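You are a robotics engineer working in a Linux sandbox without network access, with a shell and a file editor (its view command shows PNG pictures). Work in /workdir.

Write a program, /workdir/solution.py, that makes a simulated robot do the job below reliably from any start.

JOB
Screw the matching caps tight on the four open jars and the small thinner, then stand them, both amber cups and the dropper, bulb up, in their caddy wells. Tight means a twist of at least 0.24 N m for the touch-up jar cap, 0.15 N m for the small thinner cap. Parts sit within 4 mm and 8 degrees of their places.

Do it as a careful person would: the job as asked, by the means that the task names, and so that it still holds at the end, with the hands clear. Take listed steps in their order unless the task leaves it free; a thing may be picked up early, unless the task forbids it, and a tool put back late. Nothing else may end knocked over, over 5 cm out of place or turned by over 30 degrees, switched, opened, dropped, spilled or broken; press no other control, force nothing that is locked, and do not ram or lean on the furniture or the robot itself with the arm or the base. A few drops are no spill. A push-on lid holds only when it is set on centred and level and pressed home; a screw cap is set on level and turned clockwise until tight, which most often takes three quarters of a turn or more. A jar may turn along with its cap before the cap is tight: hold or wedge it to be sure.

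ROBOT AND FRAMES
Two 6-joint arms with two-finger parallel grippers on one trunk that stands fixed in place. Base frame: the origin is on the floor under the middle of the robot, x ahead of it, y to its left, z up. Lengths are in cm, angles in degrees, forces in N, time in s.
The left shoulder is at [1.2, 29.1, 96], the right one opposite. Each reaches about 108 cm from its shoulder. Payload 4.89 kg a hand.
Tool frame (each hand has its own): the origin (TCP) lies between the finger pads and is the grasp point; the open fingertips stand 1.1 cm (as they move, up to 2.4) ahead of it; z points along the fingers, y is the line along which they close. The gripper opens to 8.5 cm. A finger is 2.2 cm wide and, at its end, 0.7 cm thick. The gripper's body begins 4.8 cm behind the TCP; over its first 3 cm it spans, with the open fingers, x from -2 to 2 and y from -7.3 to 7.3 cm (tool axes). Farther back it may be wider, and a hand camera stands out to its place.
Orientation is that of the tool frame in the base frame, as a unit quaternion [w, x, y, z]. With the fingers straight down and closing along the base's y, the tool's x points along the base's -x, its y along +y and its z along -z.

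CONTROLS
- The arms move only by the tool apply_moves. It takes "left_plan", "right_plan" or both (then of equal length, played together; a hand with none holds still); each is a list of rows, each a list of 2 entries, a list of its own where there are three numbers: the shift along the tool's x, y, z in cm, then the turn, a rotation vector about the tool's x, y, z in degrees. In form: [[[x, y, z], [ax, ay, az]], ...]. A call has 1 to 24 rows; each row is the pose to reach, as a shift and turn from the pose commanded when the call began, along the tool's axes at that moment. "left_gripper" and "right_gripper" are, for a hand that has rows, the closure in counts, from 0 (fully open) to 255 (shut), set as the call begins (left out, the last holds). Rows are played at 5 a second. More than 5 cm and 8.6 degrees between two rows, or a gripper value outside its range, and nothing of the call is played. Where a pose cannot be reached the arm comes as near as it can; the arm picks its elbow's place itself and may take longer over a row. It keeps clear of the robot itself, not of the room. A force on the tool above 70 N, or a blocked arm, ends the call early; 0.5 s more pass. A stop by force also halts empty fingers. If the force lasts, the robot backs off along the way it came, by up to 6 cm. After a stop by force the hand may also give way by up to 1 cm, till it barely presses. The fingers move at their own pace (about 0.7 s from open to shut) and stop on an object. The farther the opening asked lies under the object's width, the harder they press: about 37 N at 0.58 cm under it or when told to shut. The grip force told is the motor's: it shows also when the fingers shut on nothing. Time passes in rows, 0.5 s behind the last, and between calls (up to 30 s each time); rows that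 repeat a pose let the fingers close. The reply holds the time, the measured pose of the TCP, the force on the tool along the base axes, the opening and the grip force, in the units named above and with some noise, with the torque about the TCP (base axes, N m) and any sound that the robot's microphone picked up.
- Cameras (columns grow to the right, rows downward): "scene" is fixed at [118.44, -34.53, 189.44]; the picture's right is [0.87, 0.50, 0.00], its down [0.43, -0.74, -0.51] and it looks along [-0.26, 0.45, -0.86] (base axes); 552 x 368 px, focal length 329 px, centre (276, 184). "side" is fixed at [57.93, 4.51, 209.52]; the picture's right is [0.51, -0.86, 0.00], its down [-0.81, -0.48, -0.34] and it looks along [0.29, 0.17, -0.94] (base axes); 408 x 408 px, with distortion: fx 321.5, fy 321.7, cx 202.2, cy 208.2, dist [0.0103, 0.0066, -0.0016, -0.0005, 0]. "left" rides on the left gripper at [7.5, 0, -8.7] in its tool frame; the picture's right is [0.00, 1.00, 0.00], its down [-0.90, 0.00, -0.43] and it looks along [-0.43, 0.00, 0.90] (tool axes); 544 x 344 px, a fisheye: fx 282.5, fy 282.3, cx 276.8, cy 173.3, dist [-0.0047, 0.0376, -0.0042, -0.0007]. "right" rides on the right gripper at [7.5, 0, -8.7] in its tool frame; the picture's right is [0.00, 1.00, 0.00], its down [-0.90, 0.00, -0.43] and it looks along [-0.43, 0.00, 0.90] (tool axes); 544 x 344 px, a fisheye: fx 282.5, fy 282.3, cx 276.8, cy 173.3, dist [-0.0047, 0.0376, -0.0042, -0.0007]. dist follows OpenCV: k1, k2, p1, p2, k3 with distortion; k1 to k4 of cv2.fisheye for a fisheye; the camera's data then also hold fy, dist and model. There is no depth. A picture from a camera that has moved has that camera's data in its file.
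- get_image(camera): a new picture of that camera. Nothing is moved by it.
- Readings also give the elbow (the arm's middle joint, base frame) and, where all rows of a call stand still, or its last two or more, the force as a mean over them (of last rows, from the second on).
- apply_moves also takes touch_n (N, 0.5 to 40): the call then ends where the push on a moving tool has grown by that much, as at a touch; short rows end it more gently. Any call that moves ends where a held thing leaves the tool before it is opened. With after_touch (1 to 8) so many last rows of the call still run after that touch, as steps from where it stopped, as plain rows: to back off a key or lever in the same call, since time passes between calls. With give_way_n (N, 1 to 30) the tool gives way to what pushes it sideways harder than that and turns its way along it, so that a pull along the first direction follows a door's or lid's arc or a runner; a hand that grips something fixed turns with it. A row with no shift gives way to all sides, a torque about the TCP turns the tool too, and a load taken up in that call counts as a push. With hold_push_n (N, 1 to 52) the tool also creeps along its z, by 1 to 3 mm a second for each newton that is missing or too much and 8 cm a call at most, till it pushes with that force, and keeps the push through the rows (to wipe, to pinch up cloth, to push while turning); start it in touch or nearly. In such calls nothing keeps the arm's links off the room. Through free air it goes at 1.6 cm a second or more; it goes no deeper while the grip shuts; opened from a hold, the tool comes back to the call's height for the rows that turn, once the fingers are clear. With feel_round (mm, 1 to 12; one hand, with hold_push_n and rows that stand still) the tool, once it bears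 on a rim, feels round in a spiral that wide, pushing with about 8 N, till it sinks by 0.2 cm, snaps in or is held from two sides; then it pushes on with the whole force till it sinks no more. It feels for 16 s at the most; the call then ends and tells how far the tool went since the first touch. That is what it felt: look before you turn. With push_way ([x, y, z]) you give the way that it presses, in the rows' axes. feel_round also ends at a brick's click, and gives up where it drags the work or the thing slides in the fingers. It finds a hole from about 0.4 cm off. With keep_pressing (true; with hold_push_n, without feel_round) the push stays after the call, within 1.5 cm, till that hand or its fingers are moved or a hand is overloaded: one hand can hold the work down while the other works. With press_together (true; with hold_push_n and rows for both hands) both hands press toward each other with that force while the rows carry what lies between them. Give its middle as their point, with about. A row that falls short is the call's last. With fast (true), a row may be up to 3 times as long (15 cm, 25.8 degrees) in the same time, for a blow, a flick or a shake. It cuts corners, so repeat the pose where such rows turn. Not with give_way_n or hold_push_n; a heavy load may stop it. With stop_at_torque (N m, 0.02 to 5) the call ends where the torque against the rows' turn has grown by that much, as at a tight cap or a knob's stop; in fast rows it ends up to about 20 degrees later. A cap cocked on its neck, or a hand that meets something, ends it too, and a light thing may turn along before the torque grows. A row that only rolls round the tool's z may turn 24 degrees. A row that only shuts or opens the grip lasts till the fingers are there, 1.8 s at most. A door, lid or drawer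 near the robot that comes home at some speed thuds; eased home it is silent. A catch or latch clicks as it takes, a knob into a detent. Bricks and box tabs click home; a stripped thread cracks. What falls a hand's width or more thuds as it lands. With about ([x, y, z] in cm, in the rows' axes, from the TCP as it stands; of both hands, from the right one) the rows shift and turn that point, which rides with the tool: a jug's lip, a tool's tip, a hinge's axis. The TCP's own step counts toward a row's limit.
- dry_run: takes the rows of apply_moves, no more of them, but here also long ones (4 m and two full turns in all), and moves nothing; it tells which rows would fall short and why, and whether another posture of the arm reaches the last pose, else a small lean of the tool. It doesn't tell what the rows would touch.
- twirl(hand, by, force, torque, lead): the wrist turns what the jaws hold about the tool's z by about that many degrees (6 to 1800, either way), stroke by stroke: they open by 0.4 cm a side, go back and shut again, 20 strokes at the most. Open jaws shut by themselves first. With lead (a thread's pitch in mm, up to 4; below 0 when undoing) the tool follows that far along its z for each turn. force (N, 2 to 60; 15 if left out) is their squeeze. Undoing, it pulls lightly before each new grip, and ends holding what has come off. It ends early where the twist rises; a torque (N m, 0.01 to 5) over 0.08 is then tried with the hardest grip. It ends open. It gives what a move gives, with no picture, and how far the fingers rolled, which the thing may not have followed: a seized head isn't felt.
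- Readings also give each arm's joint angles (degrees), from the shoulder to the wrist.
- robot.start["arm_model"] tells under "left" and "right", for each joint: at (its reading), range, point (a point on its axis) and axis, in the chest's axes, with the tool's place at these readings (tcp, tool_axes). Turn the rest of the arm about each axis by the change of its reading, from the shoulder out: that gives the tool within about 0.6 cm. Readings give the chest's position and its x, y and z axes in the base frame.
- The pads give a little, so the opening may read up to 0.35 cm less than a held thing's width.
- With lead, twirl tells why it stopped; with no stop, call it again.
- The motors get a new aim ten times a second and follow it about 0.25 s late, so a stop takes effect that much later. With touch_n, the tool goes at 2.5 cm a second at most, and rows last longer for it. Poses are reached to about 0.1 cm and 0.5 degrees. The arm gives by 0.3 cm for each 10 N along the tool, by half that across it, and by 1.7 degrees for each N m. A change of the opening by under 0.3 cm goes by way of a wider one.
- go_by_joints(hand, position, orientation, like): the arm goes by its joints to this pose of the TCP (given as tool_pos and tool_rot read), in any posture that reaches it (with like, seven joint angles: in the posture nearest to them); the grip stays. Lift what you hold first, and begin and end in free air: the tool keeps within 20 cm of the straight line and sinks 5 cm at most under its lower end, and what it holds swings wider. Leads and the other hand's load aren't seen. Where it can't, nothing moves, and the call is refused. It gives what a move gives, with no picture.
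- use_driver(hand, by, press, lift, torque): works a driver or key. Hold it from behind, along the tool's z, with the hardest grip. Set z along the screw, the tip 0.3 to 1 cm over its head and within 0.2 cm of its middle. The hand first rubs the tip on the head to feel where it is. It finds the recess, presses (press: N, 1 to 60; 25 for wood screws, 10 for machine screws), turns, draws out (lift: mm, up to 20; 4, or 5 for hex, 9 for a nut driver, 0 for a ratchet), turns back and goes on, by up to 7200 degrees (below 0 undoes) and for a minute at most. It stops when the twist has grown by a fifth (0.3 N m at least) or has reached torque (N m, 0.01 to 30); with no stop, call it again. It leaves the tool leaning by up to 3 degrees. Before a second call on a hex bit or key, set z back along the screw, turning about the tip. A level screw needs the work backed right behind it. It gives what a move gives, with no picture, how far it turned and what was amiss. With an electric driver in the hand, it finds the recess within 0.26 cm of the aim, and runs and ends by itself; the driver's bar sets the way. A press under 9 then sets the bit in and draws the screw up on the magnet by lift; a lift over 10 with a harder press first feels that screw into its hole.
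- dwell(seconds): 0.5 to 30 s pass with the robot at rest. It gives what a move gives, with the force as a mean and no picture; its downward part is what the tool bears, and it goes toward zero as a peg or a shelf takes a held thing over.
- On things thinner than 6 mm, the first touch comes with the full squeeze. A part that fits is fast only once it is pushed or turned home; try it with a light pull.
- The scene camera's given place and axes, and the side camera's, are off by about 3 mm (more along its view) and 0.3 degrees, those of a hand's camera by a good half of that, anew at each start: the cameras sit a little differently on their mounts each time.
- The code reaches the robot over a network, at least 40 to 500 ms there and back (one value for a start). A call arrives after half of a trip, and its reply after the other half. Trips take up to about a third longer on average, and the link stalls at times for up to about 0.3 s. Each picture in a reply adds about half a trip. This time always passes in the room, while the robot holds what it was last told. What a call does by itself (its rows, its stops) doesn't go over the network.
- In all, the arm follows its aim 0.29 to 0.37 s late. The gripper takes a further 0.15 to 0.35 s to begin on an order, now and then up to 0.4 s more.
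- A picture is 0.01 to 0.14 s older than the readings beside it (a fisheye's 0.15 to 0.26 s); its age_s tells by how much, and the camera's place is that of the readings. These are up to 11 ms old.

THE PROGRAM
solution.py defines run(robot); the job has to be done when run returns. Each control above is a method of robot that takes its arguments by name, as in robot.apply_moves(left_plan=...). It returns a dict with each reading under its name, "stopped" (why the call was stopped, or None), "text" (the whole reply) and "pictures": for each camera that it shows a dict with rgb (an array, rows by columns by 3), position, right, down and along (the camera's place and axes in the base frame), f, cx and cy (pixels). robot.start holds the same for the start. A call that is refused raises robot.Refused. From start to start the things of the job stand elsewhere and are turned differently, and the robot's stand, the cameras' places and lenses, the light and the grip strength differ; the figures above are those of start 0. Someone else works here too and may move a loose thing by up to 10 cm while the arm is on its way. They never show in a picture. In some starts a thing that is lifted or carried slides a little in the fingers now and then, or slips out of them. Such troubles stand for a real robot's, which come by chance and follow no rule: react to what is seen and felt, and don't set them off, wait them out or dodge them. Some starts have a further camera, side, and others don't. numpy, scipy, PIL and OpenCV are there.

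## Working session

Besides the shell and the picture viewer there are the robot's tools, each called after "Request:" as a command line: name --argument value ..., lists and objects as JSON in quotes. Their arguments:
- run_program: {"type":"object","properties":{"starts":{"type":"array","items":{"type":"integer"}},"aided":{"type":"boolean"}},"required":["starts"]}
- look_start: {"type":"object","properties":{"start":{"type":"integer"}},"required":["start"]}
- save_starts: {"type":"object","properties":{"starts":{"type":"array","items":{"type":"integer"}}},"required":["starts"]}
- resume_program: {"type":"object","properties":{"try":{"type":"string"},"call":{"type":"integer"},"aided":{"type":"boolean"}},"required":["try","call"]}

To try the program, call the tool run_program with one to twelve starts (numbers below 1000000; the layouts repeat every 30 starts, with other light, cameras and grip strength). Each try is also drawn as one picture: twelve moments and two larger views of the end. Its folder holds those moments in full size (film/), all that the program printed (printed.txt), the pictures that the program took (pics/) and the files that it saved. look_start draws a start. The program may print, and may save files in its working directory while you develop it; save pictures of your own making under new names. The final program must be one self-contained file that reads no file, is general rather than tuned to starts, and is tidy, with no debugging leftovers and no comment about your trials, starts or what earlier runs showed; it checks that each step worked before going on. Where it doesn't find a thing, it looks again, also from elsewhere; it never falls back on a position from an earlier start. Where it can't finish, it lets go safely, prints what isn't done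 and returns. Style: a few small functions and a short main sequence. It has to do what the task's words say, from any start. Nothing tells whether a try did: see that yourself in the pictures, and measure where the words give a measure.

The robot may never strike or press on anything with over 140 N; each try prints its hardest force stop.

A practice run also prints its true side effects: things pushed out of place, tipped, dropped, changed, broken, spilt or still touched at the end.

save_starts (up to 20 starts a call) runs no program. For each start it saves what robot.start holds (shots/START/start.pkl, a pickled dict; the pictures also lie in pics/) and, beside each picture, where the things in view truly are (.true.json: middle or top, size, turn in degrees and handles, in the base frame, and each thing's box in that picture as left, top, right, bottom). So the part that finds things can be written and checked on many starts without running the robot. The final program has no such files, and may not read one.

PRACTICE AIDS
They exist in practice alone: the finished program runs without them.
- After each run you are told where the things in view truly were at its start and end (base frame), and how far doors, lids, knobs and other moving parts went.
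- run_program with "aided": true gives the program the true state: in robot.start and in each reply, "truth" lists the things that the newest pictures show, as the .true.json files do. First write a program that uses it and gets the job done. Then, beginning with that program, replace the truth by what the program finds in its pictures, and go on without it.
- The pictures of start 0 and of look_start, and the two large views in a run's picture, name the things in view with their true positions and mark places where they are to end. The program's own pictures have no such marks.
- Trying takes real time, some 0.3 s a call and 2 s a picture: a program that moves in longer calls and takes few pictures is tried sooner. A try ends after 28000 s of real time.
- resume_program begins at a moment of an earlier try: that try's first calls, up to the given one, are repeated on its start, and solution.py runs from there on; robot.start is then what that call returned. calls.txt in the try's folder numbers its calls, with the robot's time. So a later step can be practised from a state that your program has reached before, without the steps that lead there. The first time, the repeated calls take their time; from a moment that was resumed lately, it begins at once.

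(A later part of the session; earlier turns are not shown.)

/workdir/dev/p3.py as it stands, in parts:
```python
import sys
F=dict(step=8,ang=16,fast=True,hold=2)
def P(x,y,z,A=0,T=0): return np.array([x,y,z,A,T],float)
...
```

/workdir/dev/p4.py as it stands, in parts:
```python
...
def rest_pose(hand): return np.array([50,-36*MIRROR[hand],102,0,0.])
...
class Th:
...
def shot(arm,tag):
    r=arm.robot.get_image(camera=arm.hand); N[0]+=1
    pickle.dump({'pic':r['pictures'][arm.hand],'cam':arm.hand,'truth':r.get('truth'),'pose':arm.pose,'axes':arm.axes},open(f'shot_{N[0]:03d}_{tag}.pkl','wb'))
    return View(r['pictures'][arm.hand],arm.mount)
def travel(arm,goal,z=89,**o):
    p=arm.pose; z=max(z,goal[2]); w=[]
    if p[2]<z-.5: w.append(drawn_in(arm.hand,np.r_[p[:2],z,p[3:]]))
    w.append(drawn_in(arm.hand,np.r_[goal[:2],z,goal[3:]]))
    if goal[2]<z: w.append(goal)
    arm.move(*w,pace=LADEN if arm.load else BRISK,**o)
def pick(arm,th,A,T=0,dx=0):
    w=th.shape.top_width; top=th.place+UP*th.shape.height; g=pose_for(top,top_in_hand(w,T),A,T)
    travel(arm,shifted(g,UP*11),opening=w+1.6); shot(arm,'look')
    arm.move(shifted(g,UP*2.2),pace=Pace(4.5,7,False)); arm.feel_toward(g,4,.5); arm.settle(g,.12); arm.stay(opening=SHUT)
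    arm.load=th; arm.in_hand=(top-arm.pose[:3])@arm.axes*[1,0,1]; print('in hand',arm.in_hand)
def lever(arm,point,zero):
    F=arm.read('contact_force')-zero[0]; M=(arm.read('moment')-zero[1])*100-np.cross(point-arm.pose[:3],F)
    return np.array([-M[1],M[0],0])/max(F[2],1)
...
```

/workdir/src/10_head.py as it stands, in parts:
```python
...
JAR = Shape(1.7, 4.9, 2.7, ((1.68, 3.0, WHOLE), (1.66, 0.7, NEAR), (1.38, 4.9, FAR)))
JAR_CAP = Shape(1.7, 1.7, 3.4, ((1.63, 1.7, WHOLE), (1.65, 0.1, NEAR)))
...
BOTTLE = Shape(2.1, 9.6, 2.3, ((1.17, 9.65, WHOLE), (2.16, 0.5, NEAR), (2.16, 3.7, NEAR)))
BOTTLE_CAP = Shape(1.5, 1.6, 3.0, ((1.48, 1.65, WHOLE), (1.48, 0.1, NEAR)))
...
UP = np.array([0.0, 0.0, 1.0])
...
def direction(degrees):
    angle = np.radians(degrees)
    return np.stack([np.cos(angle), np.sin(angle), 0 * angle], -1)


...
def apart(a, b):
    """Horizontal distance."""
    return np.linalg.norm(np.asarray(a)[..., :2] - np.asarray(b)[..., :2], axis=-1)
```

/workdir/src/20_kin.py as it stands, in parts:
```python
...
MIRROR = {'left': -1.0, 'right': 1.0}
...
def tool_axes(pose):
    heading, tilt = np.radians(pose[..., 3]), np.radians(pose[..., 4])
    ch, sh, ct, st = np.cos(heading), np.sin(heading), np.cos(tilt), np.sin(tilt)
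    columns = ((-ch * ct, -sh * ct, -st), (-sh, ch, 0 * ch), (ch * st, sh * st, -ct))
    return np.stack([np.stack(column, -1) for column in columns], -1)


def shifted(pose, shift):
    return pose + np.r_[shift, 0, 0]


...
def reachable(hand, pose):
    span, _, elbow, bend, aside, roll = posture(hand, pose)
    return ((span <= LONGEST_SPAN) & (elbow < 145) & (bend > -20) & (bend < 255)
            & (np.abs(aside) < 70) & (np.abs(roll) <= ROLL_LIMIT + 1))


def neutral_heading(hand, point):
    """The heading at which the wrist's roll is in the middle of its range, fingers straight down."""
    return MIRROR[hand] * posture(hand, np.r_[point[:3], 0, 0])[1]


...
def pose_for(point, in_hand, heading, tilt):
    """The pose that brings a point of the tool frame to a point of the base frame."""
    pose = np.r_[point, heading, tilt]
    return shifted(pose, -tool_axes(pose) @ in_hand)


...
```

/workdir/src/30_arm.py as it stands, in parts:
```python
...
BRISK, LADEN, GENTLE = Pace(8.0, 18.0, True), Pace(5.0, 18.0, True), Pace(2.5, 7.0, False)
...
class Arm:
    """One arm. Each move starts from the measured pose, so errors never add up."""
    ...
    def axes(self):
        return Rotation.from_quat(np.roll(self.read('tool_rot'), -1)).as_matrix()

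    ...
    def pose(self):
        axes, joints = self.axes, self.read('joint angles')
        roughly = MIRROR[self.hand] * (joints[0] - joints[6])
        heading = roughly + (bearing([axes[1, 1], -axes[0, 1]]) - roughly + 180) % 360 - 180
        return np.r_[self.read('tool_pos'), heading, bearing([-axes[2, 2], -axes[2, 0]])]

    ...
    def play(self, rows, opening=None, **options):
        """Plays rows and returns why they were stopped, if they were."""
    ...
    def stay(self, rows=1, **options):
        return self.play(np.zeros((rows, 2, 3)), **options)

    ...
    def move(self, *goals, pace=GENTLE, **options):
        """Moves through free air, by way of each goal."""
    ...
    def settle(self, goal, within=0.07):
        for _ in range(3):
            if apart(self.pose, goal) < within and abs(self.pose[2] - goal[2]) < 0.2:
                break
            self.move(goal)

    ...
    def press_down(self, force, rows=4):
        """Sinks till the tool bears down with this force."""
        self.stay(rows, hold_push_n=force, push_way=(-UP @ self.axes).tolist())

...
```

```bash
cd /workdir && sed -n '/SINK 0.99/,/WELL SINK/p' runs/009_start15/log.txt | grep -v TORQUE | sed -E 's/hold_push_n/push/; s/fast=True //; s/ +/ /g; s/None//g; s/\(ner cap/(cap/' | cut -c1-210
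```

```text
SINK 0.9995109101128321
t84.5 l push=15 n15 p[ 85.92 33.13 85.05 -161.7 0.02] F[-2.1, -1.0, 13.1] M[-0.02, 0.18, 0.0] w3.05 g39.6 ["left joints allow a turn about the tool's z of: [10.0, -340.0]"] [( bottle [86.0 33.2 78.8] -134.0 0) 
HANG 11.049999999999997
t90.2 l n23 p[ 66.03 7.98 99.68 131.43 0.41] F[-0.1, 0.2, -0.5] M[0.02, -0.01, 0.03] w3.05 g39.4 ["left joints allow a turn about the tool's z of: [320.0, -20.0]"] [( bottle [66.1 7.9 93.4] 159.0 0) (cap [66.1 
t93.5 r n8 p[60.41 1.05 94.62 49.67 79.91] F[-0.4, 0.2, 0.2] M[-0.02, -0.02, -0.03] w6.53 g0.1 ["right joints allow a turn about the tool's z of: [180.0, -160.0]"] []
t96.0 r n4 p[65.36 7.31 93.3 50.33 79.87] F[0.4, 0.0, 0.1] M[0.02, -0.02, -0.01] w6.53 g0.0 ["right joints allow a turn about the tool's z of: [180.0, -170.0]"] [( bottle [66.1 8.0 93.4] 159.0 0) (cap [66.1 7.9
t97.8 r n1 p[65.4 7.26 93.26 50.26 79.84] F[-0.7, -0.7, -0.6] M[0.0, 0.01, -0.01] w3.99 g39.8 ["right joints allow a turn about the tool's z of: [180.0, -170.0]"] [( bottle [66.0 8.0 93.4] 159.0 1) (cap [66.1 8
t101.5 l stop_at_torque=0.08 n24 p[65.97 8.02 99.61 29.44 0.42] F[1.1, -0.3, -0.2] M[-0.03, -0.06, -0.1] w3.05 g39.4 stopped in row 14 (left hand): the torque grew by the amount asked; the commanded pose is ["l
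t103.2 l n3 p[65.97 8.03 99.62 30.02 0.42] F[0.8, 0.9, -0.1] M[0.01, 0.0, -0.12] w3.05 g40.2 ["left joints allow a turn about the tool's z of: [220.0, -120.0]"] [( bottle [65.9 8.0 93.4] 160.0 0) (cap [65.9 8.0
t104.7 l n2 p[65.98 8.02 99.62 26.24 0.3 ] F[0.1, 0.1, 0.1] M[0.01, 0.02, 0.11] w3.05 g39.5 ["left joints allow a turn about the tool's z of: [220.0, -130.0]"] [( bottle [65.9 8.0 93.4] 159.0 0) (cap [65.9 8.0 
t106.2 l n2 p[65.99 8.02 99.61 22.01 0.29] F[0.3, -0.3, -0.2] M[0.01, 0.01, 0.23] w3.05 g40.1 ["left joints allow a turn about the tool's z of: [210.0, -130.0]"] [( bottle [65.9 8.0 93.4] 159.0 0) (cap [65.9 8.
t107.7 l n2 p[65.99 8.01 99.61 18.19 0.28] F[0.3, 0.6, -0.8] M[-0.01, 0.03, 0.21] w3.05 g39.6 ["left joints allow a turn about the tool's z of: [210.0, -130.0]"] [( bottle [65.9 8.0 93.4] 159.0 0) (cap [65.9 8.
t109.1 l n2 p[65.99 8.01 99.6 14.25 0.27] F[0.4, -0.2, -0.7] M[-0.02, 0.02, 0.26] w3.05 g40.1 ["left joints allow a turn about the tool's z of: [200.0, -140.0]"] [( bottle [65.9 8.0 93.4] 159.0 0) (cap [65.9 8.
t110.6 l n2 p[65.99 8. 99.6 9.87 0.37] F[0.0, -0.3, -0.8] M[0.01, -0.03, 0.29] w3.05 g40.1 ["left joints allow a turn about the tool's z of: [200.0, -140.0]"] [( bottle [65.9 8.0 93.4] 159.0 0) (cap [65.9 8.0 9
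t112.0 l n2 p[65.99 8.05 99.62 7.11 0.24] F[2.0, -2.2, -0.8] M[-0.16, 0.0, 0.75] w3.05 g40.0 ["left joints allow a turn about the tool's z of: [200.0, -150.0]"] [( bottle [65.9 8.0 93.4] 158.0 0) (cap [65.9 8.0
t113.5 l n2 p[66.04 8.07 99.61 2.86 0.35] F[1.5, -0.6, -0.4] M[-0.07, -0.06, 0.8] w3.05 g40.0 ["left joints allow a turn about the tool's z of: [190.0, -150.0]"] [( bottle [65.9 8.0 93.4] 157.0 0) (cap [65.9 8.
t115.0 l n2 p[66.04 8.07 99.6 -1.26 0.46] F[0.6, -3.3, -0.2] M[-0.1, -0.03, 0.74] w3.05 g39.6 ["left joints allow a turn about the tool's z of: [190.0, -150.0]"] [( bottle [65.9 8.0 93.4] 157.0 0) (cap [65.9 8.
t116.4 l n2 p[66.01 7.98 99.58 -5.39 0.21] F[0.5, -2.2, -0.2] M[-0.04, -0.04, 0.66] w3.0 g39.6 ["left joints allow a turn about the tool's z of: [180.0, -160.0]"] [( bottle [65.9 8.0 93.4] 157.0 0) (cap [65.9 8
t118.0 l n2 p[66.02 8.02 99.58 -9.52 0.32] F[0.8, -3.1, -0.6] M[-0.12, -0.04, 0.58] w3.0 g40.0 ["left joints allow a turn about the tool's z of: [180.0, -160.0]"] [( bottle [65.9 8.0 93.4] 157.0 0) (cap [65.9 8
t119.4 l n2 p[ 65.99 7.97 99.58 -13.55 0.31] F[0.6, -1.2, -0.5] M[-0.07, -0.04, 0.57] w2.96 g39.7 ["left joints allow a turn about the tool's z of: [180.0, -170.0]"] [( bottle [65.9 8.0 93.4] 157.0 0) (cap [65.
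t121.0 l n2 p[ 66. 7.98 99.58 -16.8 -0.03] F[1.2, -4.2, -0.7] M[-0.1, -0.08, 0.9] w2.96 g40.2 ["left joints allow a turn about the tool's z of: [170.0, -170.0]"] [( bottle [65.9 8.0 93.4] 157.0 0) (cap [65.9 8.
t123.1 l n5 p[ 66.01 7.97 99.59 -26.96 -0.22] F[-0.2, -2.4, -0.4] M[-0.13, 0.01, 0.93] w3.0 g40.2 ["left joints allow a turn about the tool's z of: [160.0, -180.0]"] [( bottle [65.9 8.0 93.4] 156.0 0) (cap [65.
t125.2 l n5 p[ 65.96 8.01 99.58 -37.45 -0.15] F[0.4, -3.1, 0.0] M[-0.08, -0.02, 0.74] w3.03 g39.6 ["left joints allow a turn about the tool's z of: [150.0, -190.0]"] [( bottle [65.9 8.0 93.4] 156.0 1) (cap [65.
t127.3 l n5 p[ 65.96 7.97 99.62 -47.18 -0.09] F[-0.7, -1.0, -1.0] M[-0.03, -0.05, 0.66] w3.02 g39.7 ["left joints allow a turn about the tool's z of: [140.0, -200.0]"] [( bottle [65.9 8.0 93.5] 156.0 0) (cap [6
t129.4 l n5 p[ 65.95 7.99 99.64 -56.82 -0.01] F[0.0, -1.5, -0.8] M[-0.09, 0.08, 0.89] w2.96 g40.2 ["left joints allow a turn about the tool's z of: [130.0, -210.0]"] [( bottle [65.9 8.0 93.5] 156.0 0) (cap [65.
t131.4 l n5 p[ 65.97 7.99 99.61 -66.9 -0.38] F[-1.5, -1.0, 0.3] M[-0.08, 0.08, 0.82] w3.04 g39.5 ["left joints allow a turn about the tool's z of: [120.0, -220.0]"] [( bottle [66.0 8.0 93.4] 156.0 0) (cap [66.0
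t133.5 l n5 p[ 65.97 7.98 99.59 -77.66 -0.57] F[-1.3, -1.8, -0.2] M[-0.04, 0.05, 0.6] w3.0 g40.0 ["left joints allow a turn about the tool's z of: [110.0, -230.0]"] [( bottle [66.0 8.0 93.4] 156.0 0) (cap [66.0
t135.5 l n5 p[ 65.95 8.01 99.61 -87.08 -0.49] F[-0.7, -1.4, -0.5] M[-0.01, -0.01, 0.78] w3.0 g40.4 ["left joints allow a turn about the tool's z of: [100.0, -240.0]"] [( bottle [65.9 8.0 93.4] 156.0 1) (cap [65
t137.7 l n5 p[ 65.94 8.04 99.6 -96.9 -0.5 ] F[-1.2, -1.3, -0.6] M[-0.04, 0.02, 0.92] w3.0 g39.6 ["left joints allow a turn about the tool's z of: [90.0, -250.0]"] [( bottle [65.9 8.0 93.4] 156.0 0) (cap [65.9 8
t139.7 l n5 p[ 65.93 8.07 99.59 -107.82 -0.41] F[-0.2, 0.0, 0.2] M[0.01, 0.01, 0.78] w3.06 g39.6 ["left joints allow a turn about the tool's z of: [80.0, -260.0]"] [( bottle [65.9 8.0 93.4] 156.0 0) (cap [65.9 
t141.8 l n5 p[ 65.93 8.06 99.63 -118.15 -0.41] F[-0.6, 0.3, -1.9] M[-0.01, -0.06, 0.66] w2.98 g39.7 ["left joints allow a turn about the tool's z of: [70.0, -270.0]"] [( bottle [65.9 8.0 93.5] 156.0 0) (cap [65
t143.8 l n5 p[ 65.97 8.08 99.6 -127.79 -0.56] F[-0.3, 0.0, 0.1] M[-0.03, -0.03, 0.92] w2.95 g40.0 ["left joints allow a turn about the tool's z of: [60.0, -280.0]"] [( bottle [65.9 8.0 93.4] 156.0 0) (cap [65.9
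t145.9 l n5 p[ 66.04 8.11 99.63 -138.31 -0.23] F[1.0, -0.7, -0.4] M[0.0, -0.1, 0.86] w3.04 g39.5 ["left joints allow a turn about the tool's z of: [50.0, -290.0]"] [( bottle [65.9 8.0 93.4] 156.0 0) (cap [65.9 
t147.9 l n5 p[ 66. 8.06 99.62 -148.2 -0.39] F[0.5, -0.2, 0.0] M[0.01, -0.07, 0.68] w3.04 g39.7 ["left joints allow a turn about the tool's z of: [40.0, -300.0]"] [( bottle [65.9 8.0 93.4] 156.0 0) (cap [65.9 8.
t149.9 r n1 p[65.28 7.23 93.3 50.14 80.1 ] F[0.4, 0.1, 0.1] M[0.02, 0.0, 0.0] w6.5 g0.1 ["right joints allow a turn about the tool's z of: [180.0, -170.0]"] [( bottle [65.9 8.0 93.5] 156.0 0) (cap [65.9 8.0 97.
t151.7 r n4 p[60.26 1.25 94.75 49.99 80.1 ] F[-0.5, -1.4, 0.6] M[0.04, -0.01, -0.03] w6.5 g0.0 ["right joints allow a turn about the tool's z of: [180.0, -160.0]"] []
t154.4 r n8 p[ 50.29 -36.03 101.92 0.23 -0.11] F[0.2, -1.0, -0.1] M[0.02, 0.0, 0.01] w6.5 g0.1 ["right joints allow a turn about the tool's z of: [180.0, -160.0]"] []
t158.7 l n16 p[88.56 20.39 94.43 64.27 0.22] F[-0.6, 0.1, -0.1] M[-0.01, -0.03, 0.02] w2.98 g39.8 ["left joints allow a turn about the tool's z of: [240.0, -100.0]"] [( bottle [88.6 20.6 88.2] 9.0 1) (cap [88.6
t160.7 l n2 p[87.97 20.26 87.84 64.27 -0.35] F[-0.1, 0.0, -0.8] M[-0.06, 0.03, 0.01] w2.98 g39.6 ["left joints allow a turn about the tool's z of: [240.0, -100.0]"] [( bottle [88.0 20.4 81.7] 9.0 1) (cap [88.0 
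t161.9 l n1 p[88.18 20.31 87.83 64.27 0.41] F[-0.1, 0.2, -0.3] M[0.02, 0.03, 0.01] w2.98 g40.4 ["left joints allow a turn about the tool's z of: [240.0, -100.0]"] [( bottle [88.2 20.5 81.7] 9.0 1) (cap [88.2 20
t164.3 l push=8 n6 p[88.25 20.15 86.89 64.17 0.4 ] F[0.8, -2.1, 6.7] M[-0.09, -0.14, -0.03] w2.98 g39.8 ["left joints allow a turn about the tool's z of: [240.0, -100.0]"] [( bottle [88.4 20.3 80.7] 8.0 1) (cap
WELL SINK 0.5600000000000023 true [0.2 0.1 0.56]
```

```bash
cd /workdir && cat > dev/lg.sh <<'E'
#!/bin/bash
sed -E 's/hold_push_n/push/; s/fast=True //; s/\["(left|right) joints allow[^"]*"\]//; s/ +/ /g; s/None//g; s/\(ner cap/(cap/; s/\[ /[/g; s/, /,/g' | cut -c1-${1:-200}
E
chmod +x dev/lg.sh; tail -17 runs/009_start12/log.txt | head -14 | dev/lg.sh 220; echo; sed -n '/SINK 0.99/,/HANG/p' runs/009_start10/log.txt | dev/lg.sh; echo; sed -n '/SINK 0.99/,/HANG/p' runs/009_start14/log.txt | dev/lg.sh
```

```text
t162.1 r touch_n=4 n5 p[68.38 13.54 76.47 -88.52 -45.15] F[-0.7,-0.1,0.5] M[0.04,-0.05,0.05] w2.96 g0.0 [(dropper [68.5 18.2 74.5] -5.0 88)]
t163.1 r n1 p[68.53 13.23 76.7 -89.03 -44.89] F[0.5,0.9,-0.4] M[0.0,0.02,0.0] w2.96 g0.0 [(dropper [68.5 18.2 74.5] -5.0 88)]
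t164.1 r n1 p[68.72 13.37 76.78 -88.55 -44.72] F[-0.1,-0.4,0.0] M[0.01,0.0,0.01] w2.96 g0.0 [(dropper [68.5 18.2 74.5] -5.0 88)]
t165.5 r n1 p[68.71 13.37 76.76 -88.55 -44.72] F[-0.3,0.0,-0.5] M[-0.02,0.02,0.0] w1.31 g25.8 [(dropper [68.5 18.2 74.5] -3.0 88)]
in hand [-0.29 -0. 1.62]
t167.7 r n7 p[68.64 13.09 90.46 -88.55 -44.72] F[0.1,-0.9,0.3] M[0.0,0.05,0.02] w1.31 g25.3 [(dropper [68.4 17.9 88.2] -3.0 88) (jar cap [67.7 8.2 74.8] 143.0 0)]
t171.1 r n11 p[80.08 9.09 92.74 25.51 42.61] F[0.0,-0.8,0.4] M[0.0,0.05,-0.01] w1.28 g25.4 [(dropper [82.0 10.1 87.7] 48.0 2)]
t172.8 r n3 p[79.8 8.64 87.36 26.15 42.9 ] F[0.0,0.1,0.3] M[-0.02,-0.02,-0.02] w1.28 g25.3 [(dropper [81.8 9.6 82.4] 49.0 2)]
t173.8 r n1 p[79.89 8.68 87.26 25.56 42.42] F[0.0,0.5,0.5] M[0.03,0.02,-0.03] w1.28 g25.7 [(dropper [81.8 9.6 82.2] 48.0 2)]
t176.0 r touch_n=5 n15 p[79.85 8.65 86.73 25.61 42.91] F[0.1,0.2,1.2] M[0.02,-0.06,0.0] w1.28 g25.9 stopped in row 6 (right hand): the force on the tool changed by as much as was asked; the [(dropper [81.9 9.6 81.7] 48.0
DROPPER short 2.396192772527186
t177.4 r n3 p[79.85 8.65 86.74 25.6 42.77] F[-0.2,0.1,1.3] M[0.02,-0.03,-0.02] w1.28 g26.1 [(dropper [81.9 9.6 81.7] 48.0 2)]
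t179.2 r push=4 n5 p[79.87 8.65 86.72 25.49 43.13] F[0.2,-1.1,3.3] M[0.0,-0.08,-0.03] w1.28 g25.6 [(dropper [81.9 9.6 81.7] 48.0 2)]
t181.1 r n1 p[79.91 8.67 86.55 25.61 42.66] F[0.7,0.8,-0.4] M[-0.02,0.02,0.02] w3.47 g0.1 [(dropper [79.3 6.6 74.7] 138.0 89)]

SINK 0.9999841919378838
t71.9 l push=15 n15 p[81.74 20.82 85.1 -170.6 -0.45] F[-0.8,-0.2,15.0] M[-0.01,0.13,0.01] w3.03 g26.2 [( bottle [81.8 20.8 78.8] 5.0 0) (cap [81.8 20.8 83.2] -148.0 0)]
t73.7 l n1 p[81.72 20.8 85.01 -170.71 -0.45] F[0.5,0.4,-1.1] M[-0.01,0.03,0.0] w4.12 g0.1 [( bottle [81.8 20.8 78.8] 5.0 0) (cap [81.8 20.8 83.2] -148.0 0)]
t74.8 l n1 p[81.74 20.79 84.43 -170.71 -0.27] F[-0.2,0.2,-0.7] M[0.02,0.0,0.02] w4.12 g0.1 [( bottle [81.8 20.8 78.8] 5.0 0) (cap [81.8 20.8 83.2] -148.0 0)]
t78.6 l n15 p[81.72 20.86 84.33 159.13 0.04] F[0.3,-0.9,-0.2] M[-0.03,0.02,-0.02] w4.12 g0.0 [( bottle [81.8 20.8 78.8] 5.0 0) (cap [81.8 20.8 83.2] -148.0 0)]
t80.0 l n1 p[81.72 20.85 84.33 159.02 0.04] F[0.2,-0.6,1.0] M[0.01,0.01,-0.02] w3.03 g26.3 [( bottle [81.8 20.8 78.8] 5.0 0) (cap [81.8 20.8 83.2] -148.0 0)]
t84.0 l push=15 n14 p[81.85 20.77 84.22 -140.49 -0.39] F[0.4,-1.6,14.2] M[-0.15,0.06,0.1] w3.03 g25.9 [( bottle [81.9 20.8 78.8] 170.0 0) (cap [81.9 20.8 83.1] -87.0 0)]
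HANG 10.219999999999999

SINK 0.9904561505679226
t73.3 l push=15 n15 p[66.73 18.45 80.49 -174.04 -0.56] F[-0.4,1.0,14.2] M[0.05,0.01,0.04] w3.32 g22.7 [(-up jar [66.7 18.4 76.4] 171.0 0) (jar cap [66.7 18.4 78.5] -112.0 0)]
t75.7 l n1 p[66.73 18.45 80.5 -174.16 -0.56] F[0.1,0.1,0.5] M[0.02,0.0,0.0] w4.56 g0.1 [(-up jar [66.7 18.4 76.4] 171.0 0) (jar cap [66.7 18.4 78.5] -112.0 0)]
t76.6 l n1 p[66.54 18.47 79.85 -174.15 -0.35] F[-0.6,-0.3,-0.8] M[-0.02,0.0,0.02] w4.54 g0.0 [(-up jar [66.7 18.4 76.4] 171.0 0) (jar cap [66.7 18.4 78.5] -112.0 0)]
t80.4 l n15 p[66.52 18.51 79.86 155.99 0.14] F[0.8,-0.1,0.2] M[-0.04,0.0,-0.03] w4.55 g0.0 [(-up jar [66.7 18.4 76.4] 171.0 0) (jar cap [66.7 18.4 78.5] -112.0 0)]
t82.6 l n1 p[66.52 18.47 79.85 155.99 -0.04] F[-0.1,0.1,0.3] M[0.01,0.01,-0.02] w3.37 g22.4 [(-up jar [66.7 18.4 76.4] 171.0 0) (jar cap [66.7 18.4 78.5] -112.0 0)]
t86.5 l push=15 n14 p[66.6 18.39 79.73 -144. -0.07] F[-1.4,-1.0,15.6] M[0.04,0.19,0.05] w3.37 g22.9 [(-up jar [66.8 18.5 76.4] -12.0 0) (jar cap [66.8 18.5 78.4] -52.0 0)]
HANG 5.730000000000004
```

```bash
cd /workdir && tail -14 runs/009_start7/log.txt | head -13 | dev/lg.sh 220; echo;  tail -14 runs/009_start11/log.txt | head -13 | dev/lg.sh 220; for s in 5 8 10 11 12 14 15 17; do grep -h 'in hand' runs/009_start$s/log.txt | head -1; sed -n '/HANG/,$p' runs/009_start$s/log.txt | sed -n 2p | dev/lg.sh; done
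```

```text
in hand [-0.21 0. 1.63]
t107.9 r n7 p[78.05 -1.43 90.25 -88.66 -44.97] F[0.2,-1.0,0.2] M[0.02,0.0,-0.02] w1.29 g37.7 [(dropper [78.0 3.4 88.1] -3.0 88)]
t111.2 r n10 p[89.99 -8.2 93.15 13.93 42.78] F[0.4,-0.7,0.1] M[0.0,-0.01,0.01] w1.29 g37.4 [(dropper [91.9 -7.7 88.2] 36.0 1)]
t113.2 r n3 p[89.52 -7.51 87.41 13.79 42.78] F[-0.4,-0.8,-0.1] M[-0.01,0.01,0.02] w1.29 g37.6 [(dropper [91.4 -7.0 82.4] 36.0 1)]
t114.3 r n1 p[89.53 -7.63 87.3 13.79 42.78] F[0.4,0.8,-0.5] M[-0.02,0.01,0.04] w1.29 g37.9 [(dropper [91.4 -7.1 82.3] 36.0 1)]
t118.4 r touch_n=5 n15 p[89.66 -7.57 84.88 13.93 42.89] F[0.4,0.9,1.7] M[0.04,-0.02,0.0] w1.29 g38.0 stopped in row 15 (right hand): the force on the tool changed by as much as was asked; the [(dropper [91.5 -7.1 79.9] 3
DROPPER short 0.5068790457125001
t119.9 r n3 p[89.65 -7.57 84.88 13.93 42.78] F[0.5,0.1,0.5] M[0.02,0.0,-0.02] w1.29 g38.2 [(dropper [91.5 -7.1 79.9] 36.0 1)]
t122.1 r n1 p[89.65 -7.58 84.88 13.93 42.78] F[0.7,-0.4,0.1] M[-0.01,-0.01,-0.01] w1.56 g0.1 [(dropper [91.8 -7.1 79.9] 36.0 4)]
t123.8 r n4 p[89.65 -7.57 84.88 13.93 42.78] F[-0.1,0.8,0.5] M[0.0,-0.04,0.01] w1.56 g0.2 [(dropper [91.8 -7.1 79.9] 36.0 4)]
t125.4 r n1 p[89.65 -7.57 84.88 13.93 42.78] F[-0.9,-0.4,-0.3] M[-0.04,0.0,-0.01] w3.48 g0.0 [(dropper [91.8 -7.1 79.9] 36.0 4)]
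t127.1 r n4 p[89.65 -7.57 84.88 13.93 42.78] F[-0.7,-0.7,0.1] M[0.02,0.01,0.04] w3.48 g0.1 [(dropper [91.8 -7.1 79.9] 36.0 4)]
t128.7 r n3 p[85.19 -8.61 89.92 13.93 42.89] F[-0.5,-0.3,-0.5] M[0.03,0.01,-0.01] w3.48 g0.0 []

t164.5 r n10 p[86.26 -1.09 92.52 18.77 42.67] F[-0.2,-0.3,-0.2] M[0.02,-0.03,0.01] w1.26 g39.0 [(dropper [88.3 -0.4 87.4] 41.0 1)]
t166.3 r n3 p[86.7 -1.02 87.3 18.18 42.64] F[0.3,-0.4,-0.2] M[0.01,0.0,-0.02] w1.26 g39.0 [(dropper [88.8 -0.3 82.2] 41.0 1)]
t167.4 r n1 p[86.64 -0.91 87.32 18.66 42.68] F[0.2,-0.5,0.0] M[0.02,0.02,0.01] w1.26 g38.6 [(dropper [88.7 -0.2 82.2] 41.0 1)]
t168.5 r n1 p[86.55 -1.01 87.3 18.18 42.75] F[-0.2,0.2,-0.1] M[0.0,0.01,0.02] w1.26 g39.0 [(dropper [88.6 -0.3 82.2] 41.0 1)]
t172.6 r touch_n=5 n15 p[86.5 -0.95 85.01 18.7 42.8 ] F[1.5,0.2,0.7] M[0.08,-0.08,-0.01] w1.26 g39.0 stopped in row 15 (right hand): the force on the tool changed by as much as was asked; the [(dropper [88.5 -0.2 79.9] 4
DROPPER short 0.6271275164651251
t174.0 r n3 p[86.5 -0.95 85.02 18.7 42.69] F[-0.2,1.3,0.7] M[0.03,-0.01,0.03] w1.26 g38.8 [(dropper [88.5 -0.3 79.9] 41.0 1)]
t175.7 r give_way_n=1 n4 p[86.5 -0.95 85.02 18.7 42.69] F[-0.3,0.3,0.3] M[0.01,-0.03,-0.01] w1.26 g38.9 [(dropper [88.5 -0.3 79.9] 41.0 1)]
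t177.8 r n1 p[86.53 -1.05 85.02 18.7 42.69] F[0.6,-0.1,0.0] M[0.0,0.03,-0.01] w1.57 g0.0 [(dropper [88.5 -0.2 79.9] 41.0 0)]
t179.4 r n4 p[86.53 -1.05 85.03 18.7 42.69] F[0.6,0.1,0.3] M[-0.01,-0.01,0.0] w1.57 g0.1 [(dropper [88.5 -0.2 79.9] 41.0 0)]
t180.9 r n1 p[86.53 -1.05 85.03 18.7 42.69] F[0.4,-0.2,0.2] M[-0.03,-0.01,-0.01] w3.49 g0.0 [(dropper [88.4 0.1 79.9] 41.0 4)]
t182.6 r n4 p[86.53 -1.05 85.03 18.7 42.69] F[0.1,0.1,0.2] M[0.04,-0.01,0.0] w3.49 g0.1 [(dropper [88.4 0.1 79.9] 41.0 4)]
t184.1 r n3 p[82.05 -2.45 90.21 18.7 42.8 ] F[0.9,0.2,0.1] M[0.02,0.0,0.02] w3.49 g0.0 []
in hand [-0.06  0.    1.18]
t82.9 l n24 p[65.91 8.11 98.28 131.69 0.01] F[-0.8,0.3,-0.9] M[-0.01,-0.03,0.02] w3.36 g32.2 [(-up jar [65.8 8.2 94.2] -159.0 0) (jar cap [65.8 8.2 96.2] 4.0 0)]
in hand [0.01 0.   1.14]
t82.4 l n24 p[65.88 8.03 98.12 131.23 -0.05] F[0.3,0.7,0.0] M[0.0,0.0,0.0] w3.31 g35.1 [(-up jar [65.9 8.0 94.1] 176.0 0) (jar cap [65.9 8.0 96.1] 142.0 0)]
in hand [0.02 0.   1.21]
t89.2 l n22 p[65.89 8.06 98.83 131.33 0.31] F[-0.5,0.4,-1.0] M[0.01,-0.01,0.01] w3.03 g25.5 [( bottle [65.9 8.0 93.4] 82.0 0) (cap [66.0 8.0 97.7] -175.0 0)]
in hand [0.01 0.   1.14]
t94.5 l n23 p[65.77 7.98 99.96 130.97 -0.05] F[-0.4,-0.9,-1.1] M[-0.04,0.0,-0.01] w3.01 g38.8 [( bottle [65.7 8.0 93.7] 11.0 0) (cap [65.8 8.0 98.1] -156.0 0)]
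in hand [-0.03  0.    0.98]
t78.1 l n24 p[65.79 8.17 97.96 131.23 -0.05] F[-1.2,0.1,0.4] M[0.0,-0.03,0.01] w3.31 g25.7 [(-up jar [65.8 8.2 94.1] -179.0 0) (jar cap [65.8 8.2 96.1] 60.0 0) (jar cap [67.7 8.2 74.8] 143.0 0)]
in hand [-0.01  0.    1.23]
t91.8 l n23 p[65.86 7.95 97.45 131.33 0.15] F[-0.4,0.3,-0.2] M[0.0,0.0,0.02] w3.37 g22.9 [(-up jar [66.0 7.8 94.1] -96.0 0) (jar cap [66.0 7.8 96.1] -136.0 0)]
in hand [ 0.08 -0.    1.12]
t90.2 l n23 p[66.03 7.98 99.68 131.43 0.41] F[-0.1,0.2,-0.5] M[0.02,-0.01,0.03] w3.05 g39.4 [( bottle [66.1 7.9 93.4] 159.0 0) (cap [66.1 7.9 97.8] -35.0 0)]
in hand [-0.01  0.    1.12]
t92.3 r n23 p[65.96 -8.16 97.15 168.07 0.34] F[-0.1,-0.2,-0.8] M[0.02,0.02,-0.04] w3.25 g31.5 [(-up jar [66.0 -8.2 94.0] 21.0 0) (jar cap [66.1 -8.2 95.9] -114.0 0)]
```

```bash
cd /workdir && sed -n '1,/^def probe_cap/p' dev/p4.py | head -n -1 > dev/pbase.py && cat > dev/p5.py <<'E'
def now(arm,ves):
    T=[t for t in arm.readings['truth'] if t['name']==ves.name and apart(t['centre'],ves.place)<3]
    if T: ves.place=np.r_[T[0]['centre'][:2],74.]
    return ves.place.copy()
def main(robot):
    R=dict(robot.start); arms={h:Arm(robot,h,R) for h in MIRROR}; T=R['truth']; rng=np.random.default_rng(int(R['left_tool_pos'][0]*100))
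    arms['right'].move(rest_pose('right'),pace=BRISK); arm=arms['left']
    by=lambda n:[t for t in T if t['name']==n]
    ok=lambda x,z: reachable('left',np.r_[x.place[:2],z,neutral_heading('left',x.place),0])
    bottle=Th(by('small thinner bottle')[0],BOTTLE); bc=Th(by('small thinner cap')[0],BOTTLE_CAP)
    if ok(bc,82) and ok(bottle,92): cap,ves=bc,bottle
    else:
        cap=[c for c in (Th(t,JAR_CAP) for t in by('touch-up jar cap')) if ok(c,82) and apart(c.place,bottle.place)>10][0]
        ves=[c for c in (Th(t,JAR) for t in by('touch-up jar')) if ok(c,90) and apart(c.place,bottle.place)>9][0]
    print('VESSEL',ves.name)
    pick(arm,cap,neutral_heading(arm.hand,cap.place)+60)
    A=neutral_heading(arm.hand,ves.place)+165; foot=arm.in_hand+[0,0,cap.shape.height]
    travel(arm,shifted(pose_for(ves.place+UP*ves.shape.height,foot,A,0),UP*6),92); shot(arm,'held')
    bottom=lambda: arm.pose[:3]+arm.axes@foot
    for trial,method in enumerate(['A2','B','A5','S','B2']*3+['F']):
        p0=now(arm,ves); off=direction(rng.uniform(0,360))*rng.uniform(.1,.35); rim=p0+UP*ves.shape.height+off; t0=R['clock']; n=0
        sunk=lambda: rim[2]-bottom()[2]
        if method[0]=='B':
            tilt=10; u=direction(A)
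            g=pose_for(rim-u*.4+UP*.4,foot,A,tilt); arm.move(shifted(g,UP*1)); arm.move(g); arm.settle(g,.1)
            arm.press_down(3,4); print('B touch',sunk())
            rows=np.zeros((12,2,3)); rows[:,0]=np.minimum(np.arange(1,13)/6,1)[:,None]*(.75*u@arm.axes)
            rows[:,1,1]=np.clip((np.arange(1,13)-6)/5,0,1)*Rotation.from_matrix(arm.axes.T@tool_axes(np.r_[0,0,0,A,0.])).as_rotvec(degrees=True)[1]
            if method=='B': arm.play(rows,hold_push_n=3,about=foot.tolist())
            else:
                arm.play(rows[:6],hold_push_n=5,about=foot.tolist()); print('B slid',sunk()); rows[:,0]=0; arm.play(rows[6:],hold_push_n=5,about=foot.tolist())
            arm.press_down(10,3); n=1
        else:
            g=pose_for(rim+UP*.3,foot,A,0); arm.move(shifted(g,UP*1)); arm.move(g); arm.settle(g,.1)
            if method=='F': arm.stay(3,hold_push_n=10,feel_round=4); n=1
            else:
                arm.press_down(6,4)
                while sunk()<.4 and n<4:
                    n+=1; l=lever(arm,bottom(),(0,0)); print('LEVER',l); l=l/np.linalg.norm(l)
                    rows=np.zeros((8,2,3)); rows[:,0]=np.arange(1,9)[:,None]/8*(.4*l@arm.axes)
                    if method=='S': rows[:,1,2]=np.arange(1,9)*10*(1 if n%2 else -1)
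                    arm.play(rows,hold_push_n={'A2':2,'A5':5,'S':4}[method]); arm.press_down(6,3)
        print('RESULT',method,'off',off[:2],'n',n,'sunk',round(sunk(),2),'t',round(R['clock']-t0,1),'moved',(now(arm,ves)-p0)[:2])
        arm.move(arm.pose); arm.move(np.r_[arm.pose[:2],rim[2]+foot[2]+1.3,A,0])
    shot(arm,'end')
def run(robot):
    sys.stdout=open('log.txt','w',buffering=1)
    try: main(robot)
    except Setback as e: print('SETBACK',e)
    finally: sys.stdout=sys.__stdout__
E
cat src/10_head.py src/20_kin.py src/30_arm.py src/40_vision.py dev/pbase.py dev/p5.py > solution.py && python3 -c "import solution"
```

```text
(no output)
```

Request:
run_program --starts '[5,8,14,2,11]' --aided true

```text
start 5: the program ran to its end; ended at 166 s after 118 calls; force stops 0; side effects: cp black cap is still touched; picture: runs/010_start5/film.png
truly, at the start (base frame, cm): paint caddy middle [78.0, -1.5, 75.2], turned -90.0 degrees; touch-up jar middle [71.6, 15.0, 76.4], turned 169.0 degrees; touch-up jar middle [80.3, 14.1, 76.4], turned -98.0 degrees; touch-up jar middle [73.4, 32.6, 76.4], turned 9.0 degrees; touch-up jar middle [87.1, 26.5, 76.4], turned -78.0 degrees; small thinner bottle middle [71.9, 23.6, 78.8], turned -177.0 degrees; amber measuring cup middle [79.6, -19.3, 75.9], turned -33.0 degrees; amber measuring cup middle [83.6, -32.1, 75.9], turned 65.0 degrees; paint dropper middle [68.5, -1.8, 74.5], turned -5.0 degrees; touch-up jar cap middle [87.6, 1.6, 74.8], turned -66.0 degrees; touch-up jar cap middle [72.4, -16.0, 74.8], turned -99.0 degrees; touch-up jar cap middle [72.9, -22.9, 74.8], turned -71.0 degrees; touch-up jar cap middle [70.2, -28.7, 74.8], turned -178.0 degrees; small thinner cap middle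 [76.7, -29.7, 74.8], turned -88.0 degrees; left model wing middle [93.2, -22.0, 74.7], turned -90.0 degrees; kitchen scale tare button middle [101.8, -26.1, 75.9], slid to -0.0 (shut 0.0, open 0.2)
truly, at the end (base frame, cm): paint caddy middle [78.0, -1.5, 75.2], turned -90.0 degrees; touch-up jar middle [71.6, 15.0, 76.4], turned 169.0 degrees; touch-up jar middle [77.0, 16.4, 78.7], turned -96.0 degrees; touch-up jar middle [73.4, 32.6, 76.4], turned 9.0 degrees; touch-up jar middle [87.1, 26.5, 76.4], turned -78.0 degrees; small thinner bottle middle [71.9, 23.6, 78.8], turned -177.0 degrees; amber measuring cup middle [79.6, -19.3, 75.9], turned -33.0 degrees; amber measuring cup middle [83.6, -32.1, 75.9], turned 65.0 degrees; paint dropper middle [68.5, -1.8, 74.5], turned -5.0 degrees; touch-up jar cap middle [77.0, 16.4, 81.0], turned 47.0 degrees; touch-up jar cap middle [72.4, -16.0, 74.8], turned -99.0 degrees; touch-up jar cap middle [72.9, -22.9, 74.8], turned -71.0 degrees; touch-up jar cap middle [70.2, -28.7, 74.8], turned -178.0 degrees; small thinner cap middle [76.7, -29.7, 74.8], turned -88.0 degrees; art brush middle [94.0, 7.0, 74.5], turned -82.0 degrees; paint stirrer middle [91.4, 35.4, 74.2], turned -92.0 degrees
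truly, parts that move: kitchen scale tare button slides from 0 (shut) to 2 (open) mm: -0 at the start, -0 to -0 on the way, -0 at the end

start 8: the program ran to its end; ended at 168 s after 116 calls; force stops 0; side effects: cp red cap is still touched; picture: runs/010_start8/film.png
truly, at the start (base frame, cm): paint caddy middle [84.4, 2.8, 75.2], turned -85.0 degrees; touch-up jar middle [77.5, 24.4, 76.4], turned -67.0 degrees; touch-up jar middle [86.7, 29.4, 76.4], turned 63.0 degrees; touch-up jar middle [72.4, 13.9, 76.4], turned -129.0 degrees; touch-up jar middle [74.2, 36.3, 76.4], turned 144.0 degrees; small thinner bottle middle [90.5, 19.5, 78.8], turned -4.0 degrees; amber measuring cup middle [70.5, -17.9, 75.9], turned 179.0 degrees; amber measuring cup middle [87.2, -26.5, 75.9], turned 101.0 degrees; paint dropper middle [73.5, 3.2, 74.5], turned -5.0 degrees; touch-up jar cap middle [78.6, -28.4, 74.8], turned 18.0 degrees; touch-up jar cap middle [72.4, -24.4, 74.8], turned 16.0 degrees; touch-up jar cap middle [73.0, -10.4, 74.8], turned 42.0 degrees; touch-up jar cap middle [79.4, -20.7, 74.8], turned -42.0 degrees; small thinner cap middle [84.4, -14.4, 74.8], turned -14.0 degrees
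truly, at the end (base frame, cm): paint caddy middle [84.4, 2.8, 75.2], turned -85.0 degrees; touch-up jar middle [75.1, 26.1, 78.7], turned -64.0 degrees; touch-up jar middle [86.7, 29.4, 76.4], turned 63.0 degrees; touch-up jar middle [72.4, 13.9, 76.4], turned -129.0 degrees; touch-up jar middle [74.2, 36.3, 76.4], turned 144.0 degrees; small thinner bottle middle [90.5, 19.5, 78.8], turned -4.0 degrees; amber measuring cup middle [70.5, -17.9, 75.9], turned 179.0 degrees; amber measuring cup middle [87.2, -26.5, 75.9], turned 101.0 degrees; paint dropper middle [73.5, 3.2, 74.5], turned -5.0 degrees; touch-up jar cap middle [78.6, -28.4, 74.8], turned 18.0 degrees; touch-up jar cap middle [72.4, -24.4, 74.8], turned 16.0 degrees; touch-up jar cap middle [75.2, 26.1, 81.0], turned 172.0 degrees; touch-up jar cap middle [79.4, -20.7, 74.8], turned -42.0 degrees; small thinner cap middle [84.4, -14.4, 74.8], turned -14.0 degrees; paint stirrer middle [96.4, 40.4, 74.2], turned -92.0 degrees; art brush middle [99.0, 12.0, 74.5], turned -82.0 degrees

start 14: the program ran to its end; ended at 152 s after 109 calls; force stops 0; side effects: cp silver cap is still touched; picture: runs/010_start14/film.png
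truly, at the start (base frame, cm): paint caddy middle [79.2, 6.8, 75.2], turned -79.0 degrees; touch-up jar middle [74.8, 34.2, 76.4], turned -159.0 degrees; touch-up jar middle [66.4, 18.5, 76.4], turned -169.0 degrees; touch-up jar middle [76.4, 27.9, 76.4], turned 7.0 degrees; touch-up jar middle [83.1, 22.3, 76.4], turned -38.0 degrees; small thinner bottle middle [84.9, 30.0, 78.8], turned 15.0 degrees; amber measuring cup middle [91.6, -3.1, 75.9], turned -94.0 degrees; amber measuring cup middle [83.4, -17.4, 75.9], turned 118.0 degrees; paint dropper middle [68.5, 3.2, 74.5], turned -5.0 degrees; touch-up jar cap middle [67.8, -28.9, 74.8], turned -110.0 degrees; touch-up jar cap middle [71.8, -11.0, 74.8], turned 92.0 degrees; touch-up jar cap middle [75.2, -17.8, 74.8], turned -37.0 degrees; touch-up jar cap middle [67.0, -21.3, 74.8], turned -160.0 degrees; small thinner cap middle [74.0, -27.2, 74.8], turned -101.0 degrees; paint stirrer middle [91.4, 40.4, 74.2], turned -92.0 degrees; art brush middle [94.0, 12.0, 74.5], turned -82.0 degrees
truly, at the end (base frame, cm): paint caddy middle [79.2, 6.8, 75.2], turned -79.0 degrees; touch-up jar middle [70.1, 34.4, 78.7], turned -156.0 degrees; touch-up jar middle [66.4, 18.5, 76.4], turned -169.0 degrees; touch-up jar middle [76.4, 27.9, 76.4], turned 7.0 degrees; touch-up jar middle [83.1, 22.3, 76.4], turned -38.0 degrees; small thinner bottle middle [84.9, 30.0, 78.8], turned 15.0 degrees; amber measuring cup middle [91.6, -3.1, 75.9], turned -94.0 degrees; amber measuring cup middle [83.4, -17.4, 75.9], turned 118.0 degrees; paint dropper middle [68.5, 3.2, 74.5], turned -5.0 degrees; touch-up jar cap middle [67.8, -28.9, 74.8], turned -110.0 degrees; touch-up jar cap middle [70.1, 34.5, 81.0], turned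 -128.0 degrees; touch-up jar cap middle [75.2, -17.8, 74.8], turned -37.0 degrees; touch-up jar cap middle [67.0, -21.3, 74.8], turned -160.0 degrees; small thinner cap middle [74.0, -27.2, 74.8], turned -101.0 degrees; paint stirrer middle [91.4, 40.4, 74.2], turned -92.0 degrees; paint stirrer middle [95.1, 41.4, 74.2], turned -86.0 degrees
truly, parts that move: kitchen scale tare button slides from 0 (shut) to 2 (open) mm: -0 at the start, -0 to -0 on the way, -0 at the end

start 2: the program ran to its end; ended at 163 s after 115 calls; force stops 0; side effects: cp thinner cap is still touched; picture: runs/010_start2/film.png
truly, at the start (base frame, cm): paint caddy middle [83.2, 19.9, 75.2], turned -98.0 degrees; touch-up jar middle [68.0, 34.1, 76.4], turned 73.0 degrees; touch-up jar middle [77.1, 51.9, 76.4], turned -69.0 degrees; touch-up jar middle [78.9, 37.2, 76.4], turned -87.0 degrees; touch-up jar middle [69.2, 43.3, 76.4], turned 64.0 degrees; small thinner bottle middle [87.5, 37.9, 78.8], turned 54.0 degrees; amber measuring cup middle [79.6, 0.9, 75.9], turned -78.0 degrees; amber measuring cup middle [83.8, -6.3, 75.9], turned -81.0 degrees; paint dropper middle [68.5, 18.2, 74.5], turned -5.0 degrees; touch-up jar cap middle [76.3, -8.8, 74.8], turned -85.0 degrees; touch-up jar cap middle [71.2, 0.0, 74.8], turned -93.0 degrees; touch-up jar cap middle [67.1, 27.1, 74.8], turned -164.0 degrees; touch-up jar cap middle [70.6, -10.0, 74.8], turned 59.0 degrees; small thinner cap middle [72.0, 5.6, 74.8], turned -102.0 degrees
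truly, at the end (base frame, cm): paint caddy middle [83.2, 19.9, 75.2], turned -98.0 degrees; touch-up jar middle [68.0, 34.1, 76.4], turned 73.0 degrees; touch-up jar middle [77.1, 51.9, 76.4], turned -69.0 degrees; touch-up jar middle [78.9, 37.2, 76.4], turned -87.0 degrees; touch-up jar middle [69.2, 43.3, 76.4], turned 64.0 degrees; small thinner bottle middle [84.8, 37.3, 80.9], turned 58.0 degrees; amber measuring cup middle [79.6, 0.9, 75.9], turned -78.0 degrees; amber measuring cup middle [83.8, -6.3, 75.9], turned -81.0 degrees; paint dropper middle [68.5, 18.2, 74.5], turned -5.0 degrees; touch-up jar cap middle [76.3, -8.8, 74.8], turned -85.0 degrees; touch-up jar cap middle [71.2, 0.0, 74.8], turned -93.0 degrees; touch-up jar cap middle [67.1, 27.1, 74.8], turned -164.0 degrees; touch-up jar cap middle [70.6, -10.0, 74.8], turned 59.0 degrees; small thinner cap middle [84.8, 37.4, 85.6], turned 28.0 degrees; art brush middle [94.0, 27.0, 74.5], turned -82.0 degrees; spare mixing cup middle [99.5, 48.5, 75.9], turned -50.0 degrees

start 11: the program ran to its end; ended at 184 s after 118 calls; force stops 0; side effects: cp thinner cap is still touched; picture: runs/010_start11/film.png
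truly, at the start (base frame, cm): paint caddy middle [84.6, 7.8, 75.2], turned -82.0 degrees; touch-up jar middle [93.4, 24.5, 76.4], turned -86.0 degrees; touch-up jar middle [79.6, 23.3, 76.4], turned 163.0 degrees; touch-up jar middle [78.8, -9.0, 76.4], turned -58.0 degrees; touch-up jar middle [73.3, 28.7, 76.4], turned -18.0 degrees; small thinner bottle middle [83.8, 34.8, 78.8], turned 84.0 degrees; amber measuring cup middle [86.3, -7.9, 75.9], turned 165.0 degrees; amber measuring cup middle [73.5, -22.9, 75.9], turned 69.0 degrees; paint dropper middle [73.5, 8.2, 74.5], turned -5.0 degrees; touch-up jar cap middle [84.7, -19.7, 74.8], turned 104.0 degrees; touch-up jar cap middle [72.1, -2.9, 74.8], turned -140.0 degrees; touch-up jar cap middle [90.5, -22.7, 74.8], turned -97.0 degrees; touch-up jar cap middle [99.9, 1.0, 74.8], turned -95.0 degrees; small thinner cap middle [75.1, -16.1, 74.8], turned 101.0 degrees
truly, at the end (base frame, cm): paint caddy middle [84.6, 7.8, 75.2], turned -82.0 degrees; touch-up jar middle [93.4, 24.5, 76.4], turned -86.0 degrees; touch-up jar middle [79.6, 23.3, 76.4], turned 163.0 degrees; touch-up jar middle [78.8, -9.0, 76.4], turned -58.0 degrees; touch-up jar middle [73.3, 28.7, 76.4], turned -18.0 degrees; small thinner bottle middle [79.0, 35.7, 80.9], turned 87.0 degrees; amber measuring cup middle [86.3, -7.9, 75.9], turned 165.0 degrees; amber measuring cup middle [73.5, -22.9, 75.9], turned 69.0 degrees; paint dropper middle [73.5, 8.2, 74.5], turned -5.0 degrees; touch-up jar cap middle [84.7, -19.7, 74.8], turned 104.0 degrees; touch-up jar cap middle [72.1, -2.9, 74.8], turned -140.0 degrees; touch-up jar cap middle [90.5, -22.7, 74.8], turned -97.0 degrees; touch-up jar cap middle [99.9, 1.0, 74.8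], turned -95.0 degrees; small thinner cap middle [79.1, 35.7, 85.6], turned -118.0 degrees; paint stirrer middle [96.4, 45.4, 74.2], turned -92.0 degrees; paint stirrer middle [100.1, 46.4, 74.2], turned -86.0 degrees
truly, parts that move: kitchen scale tare button slides from 0 (shut) to 2 (open) mm: -0 at the start, -0 to -0 on the way, -0 at the end
```

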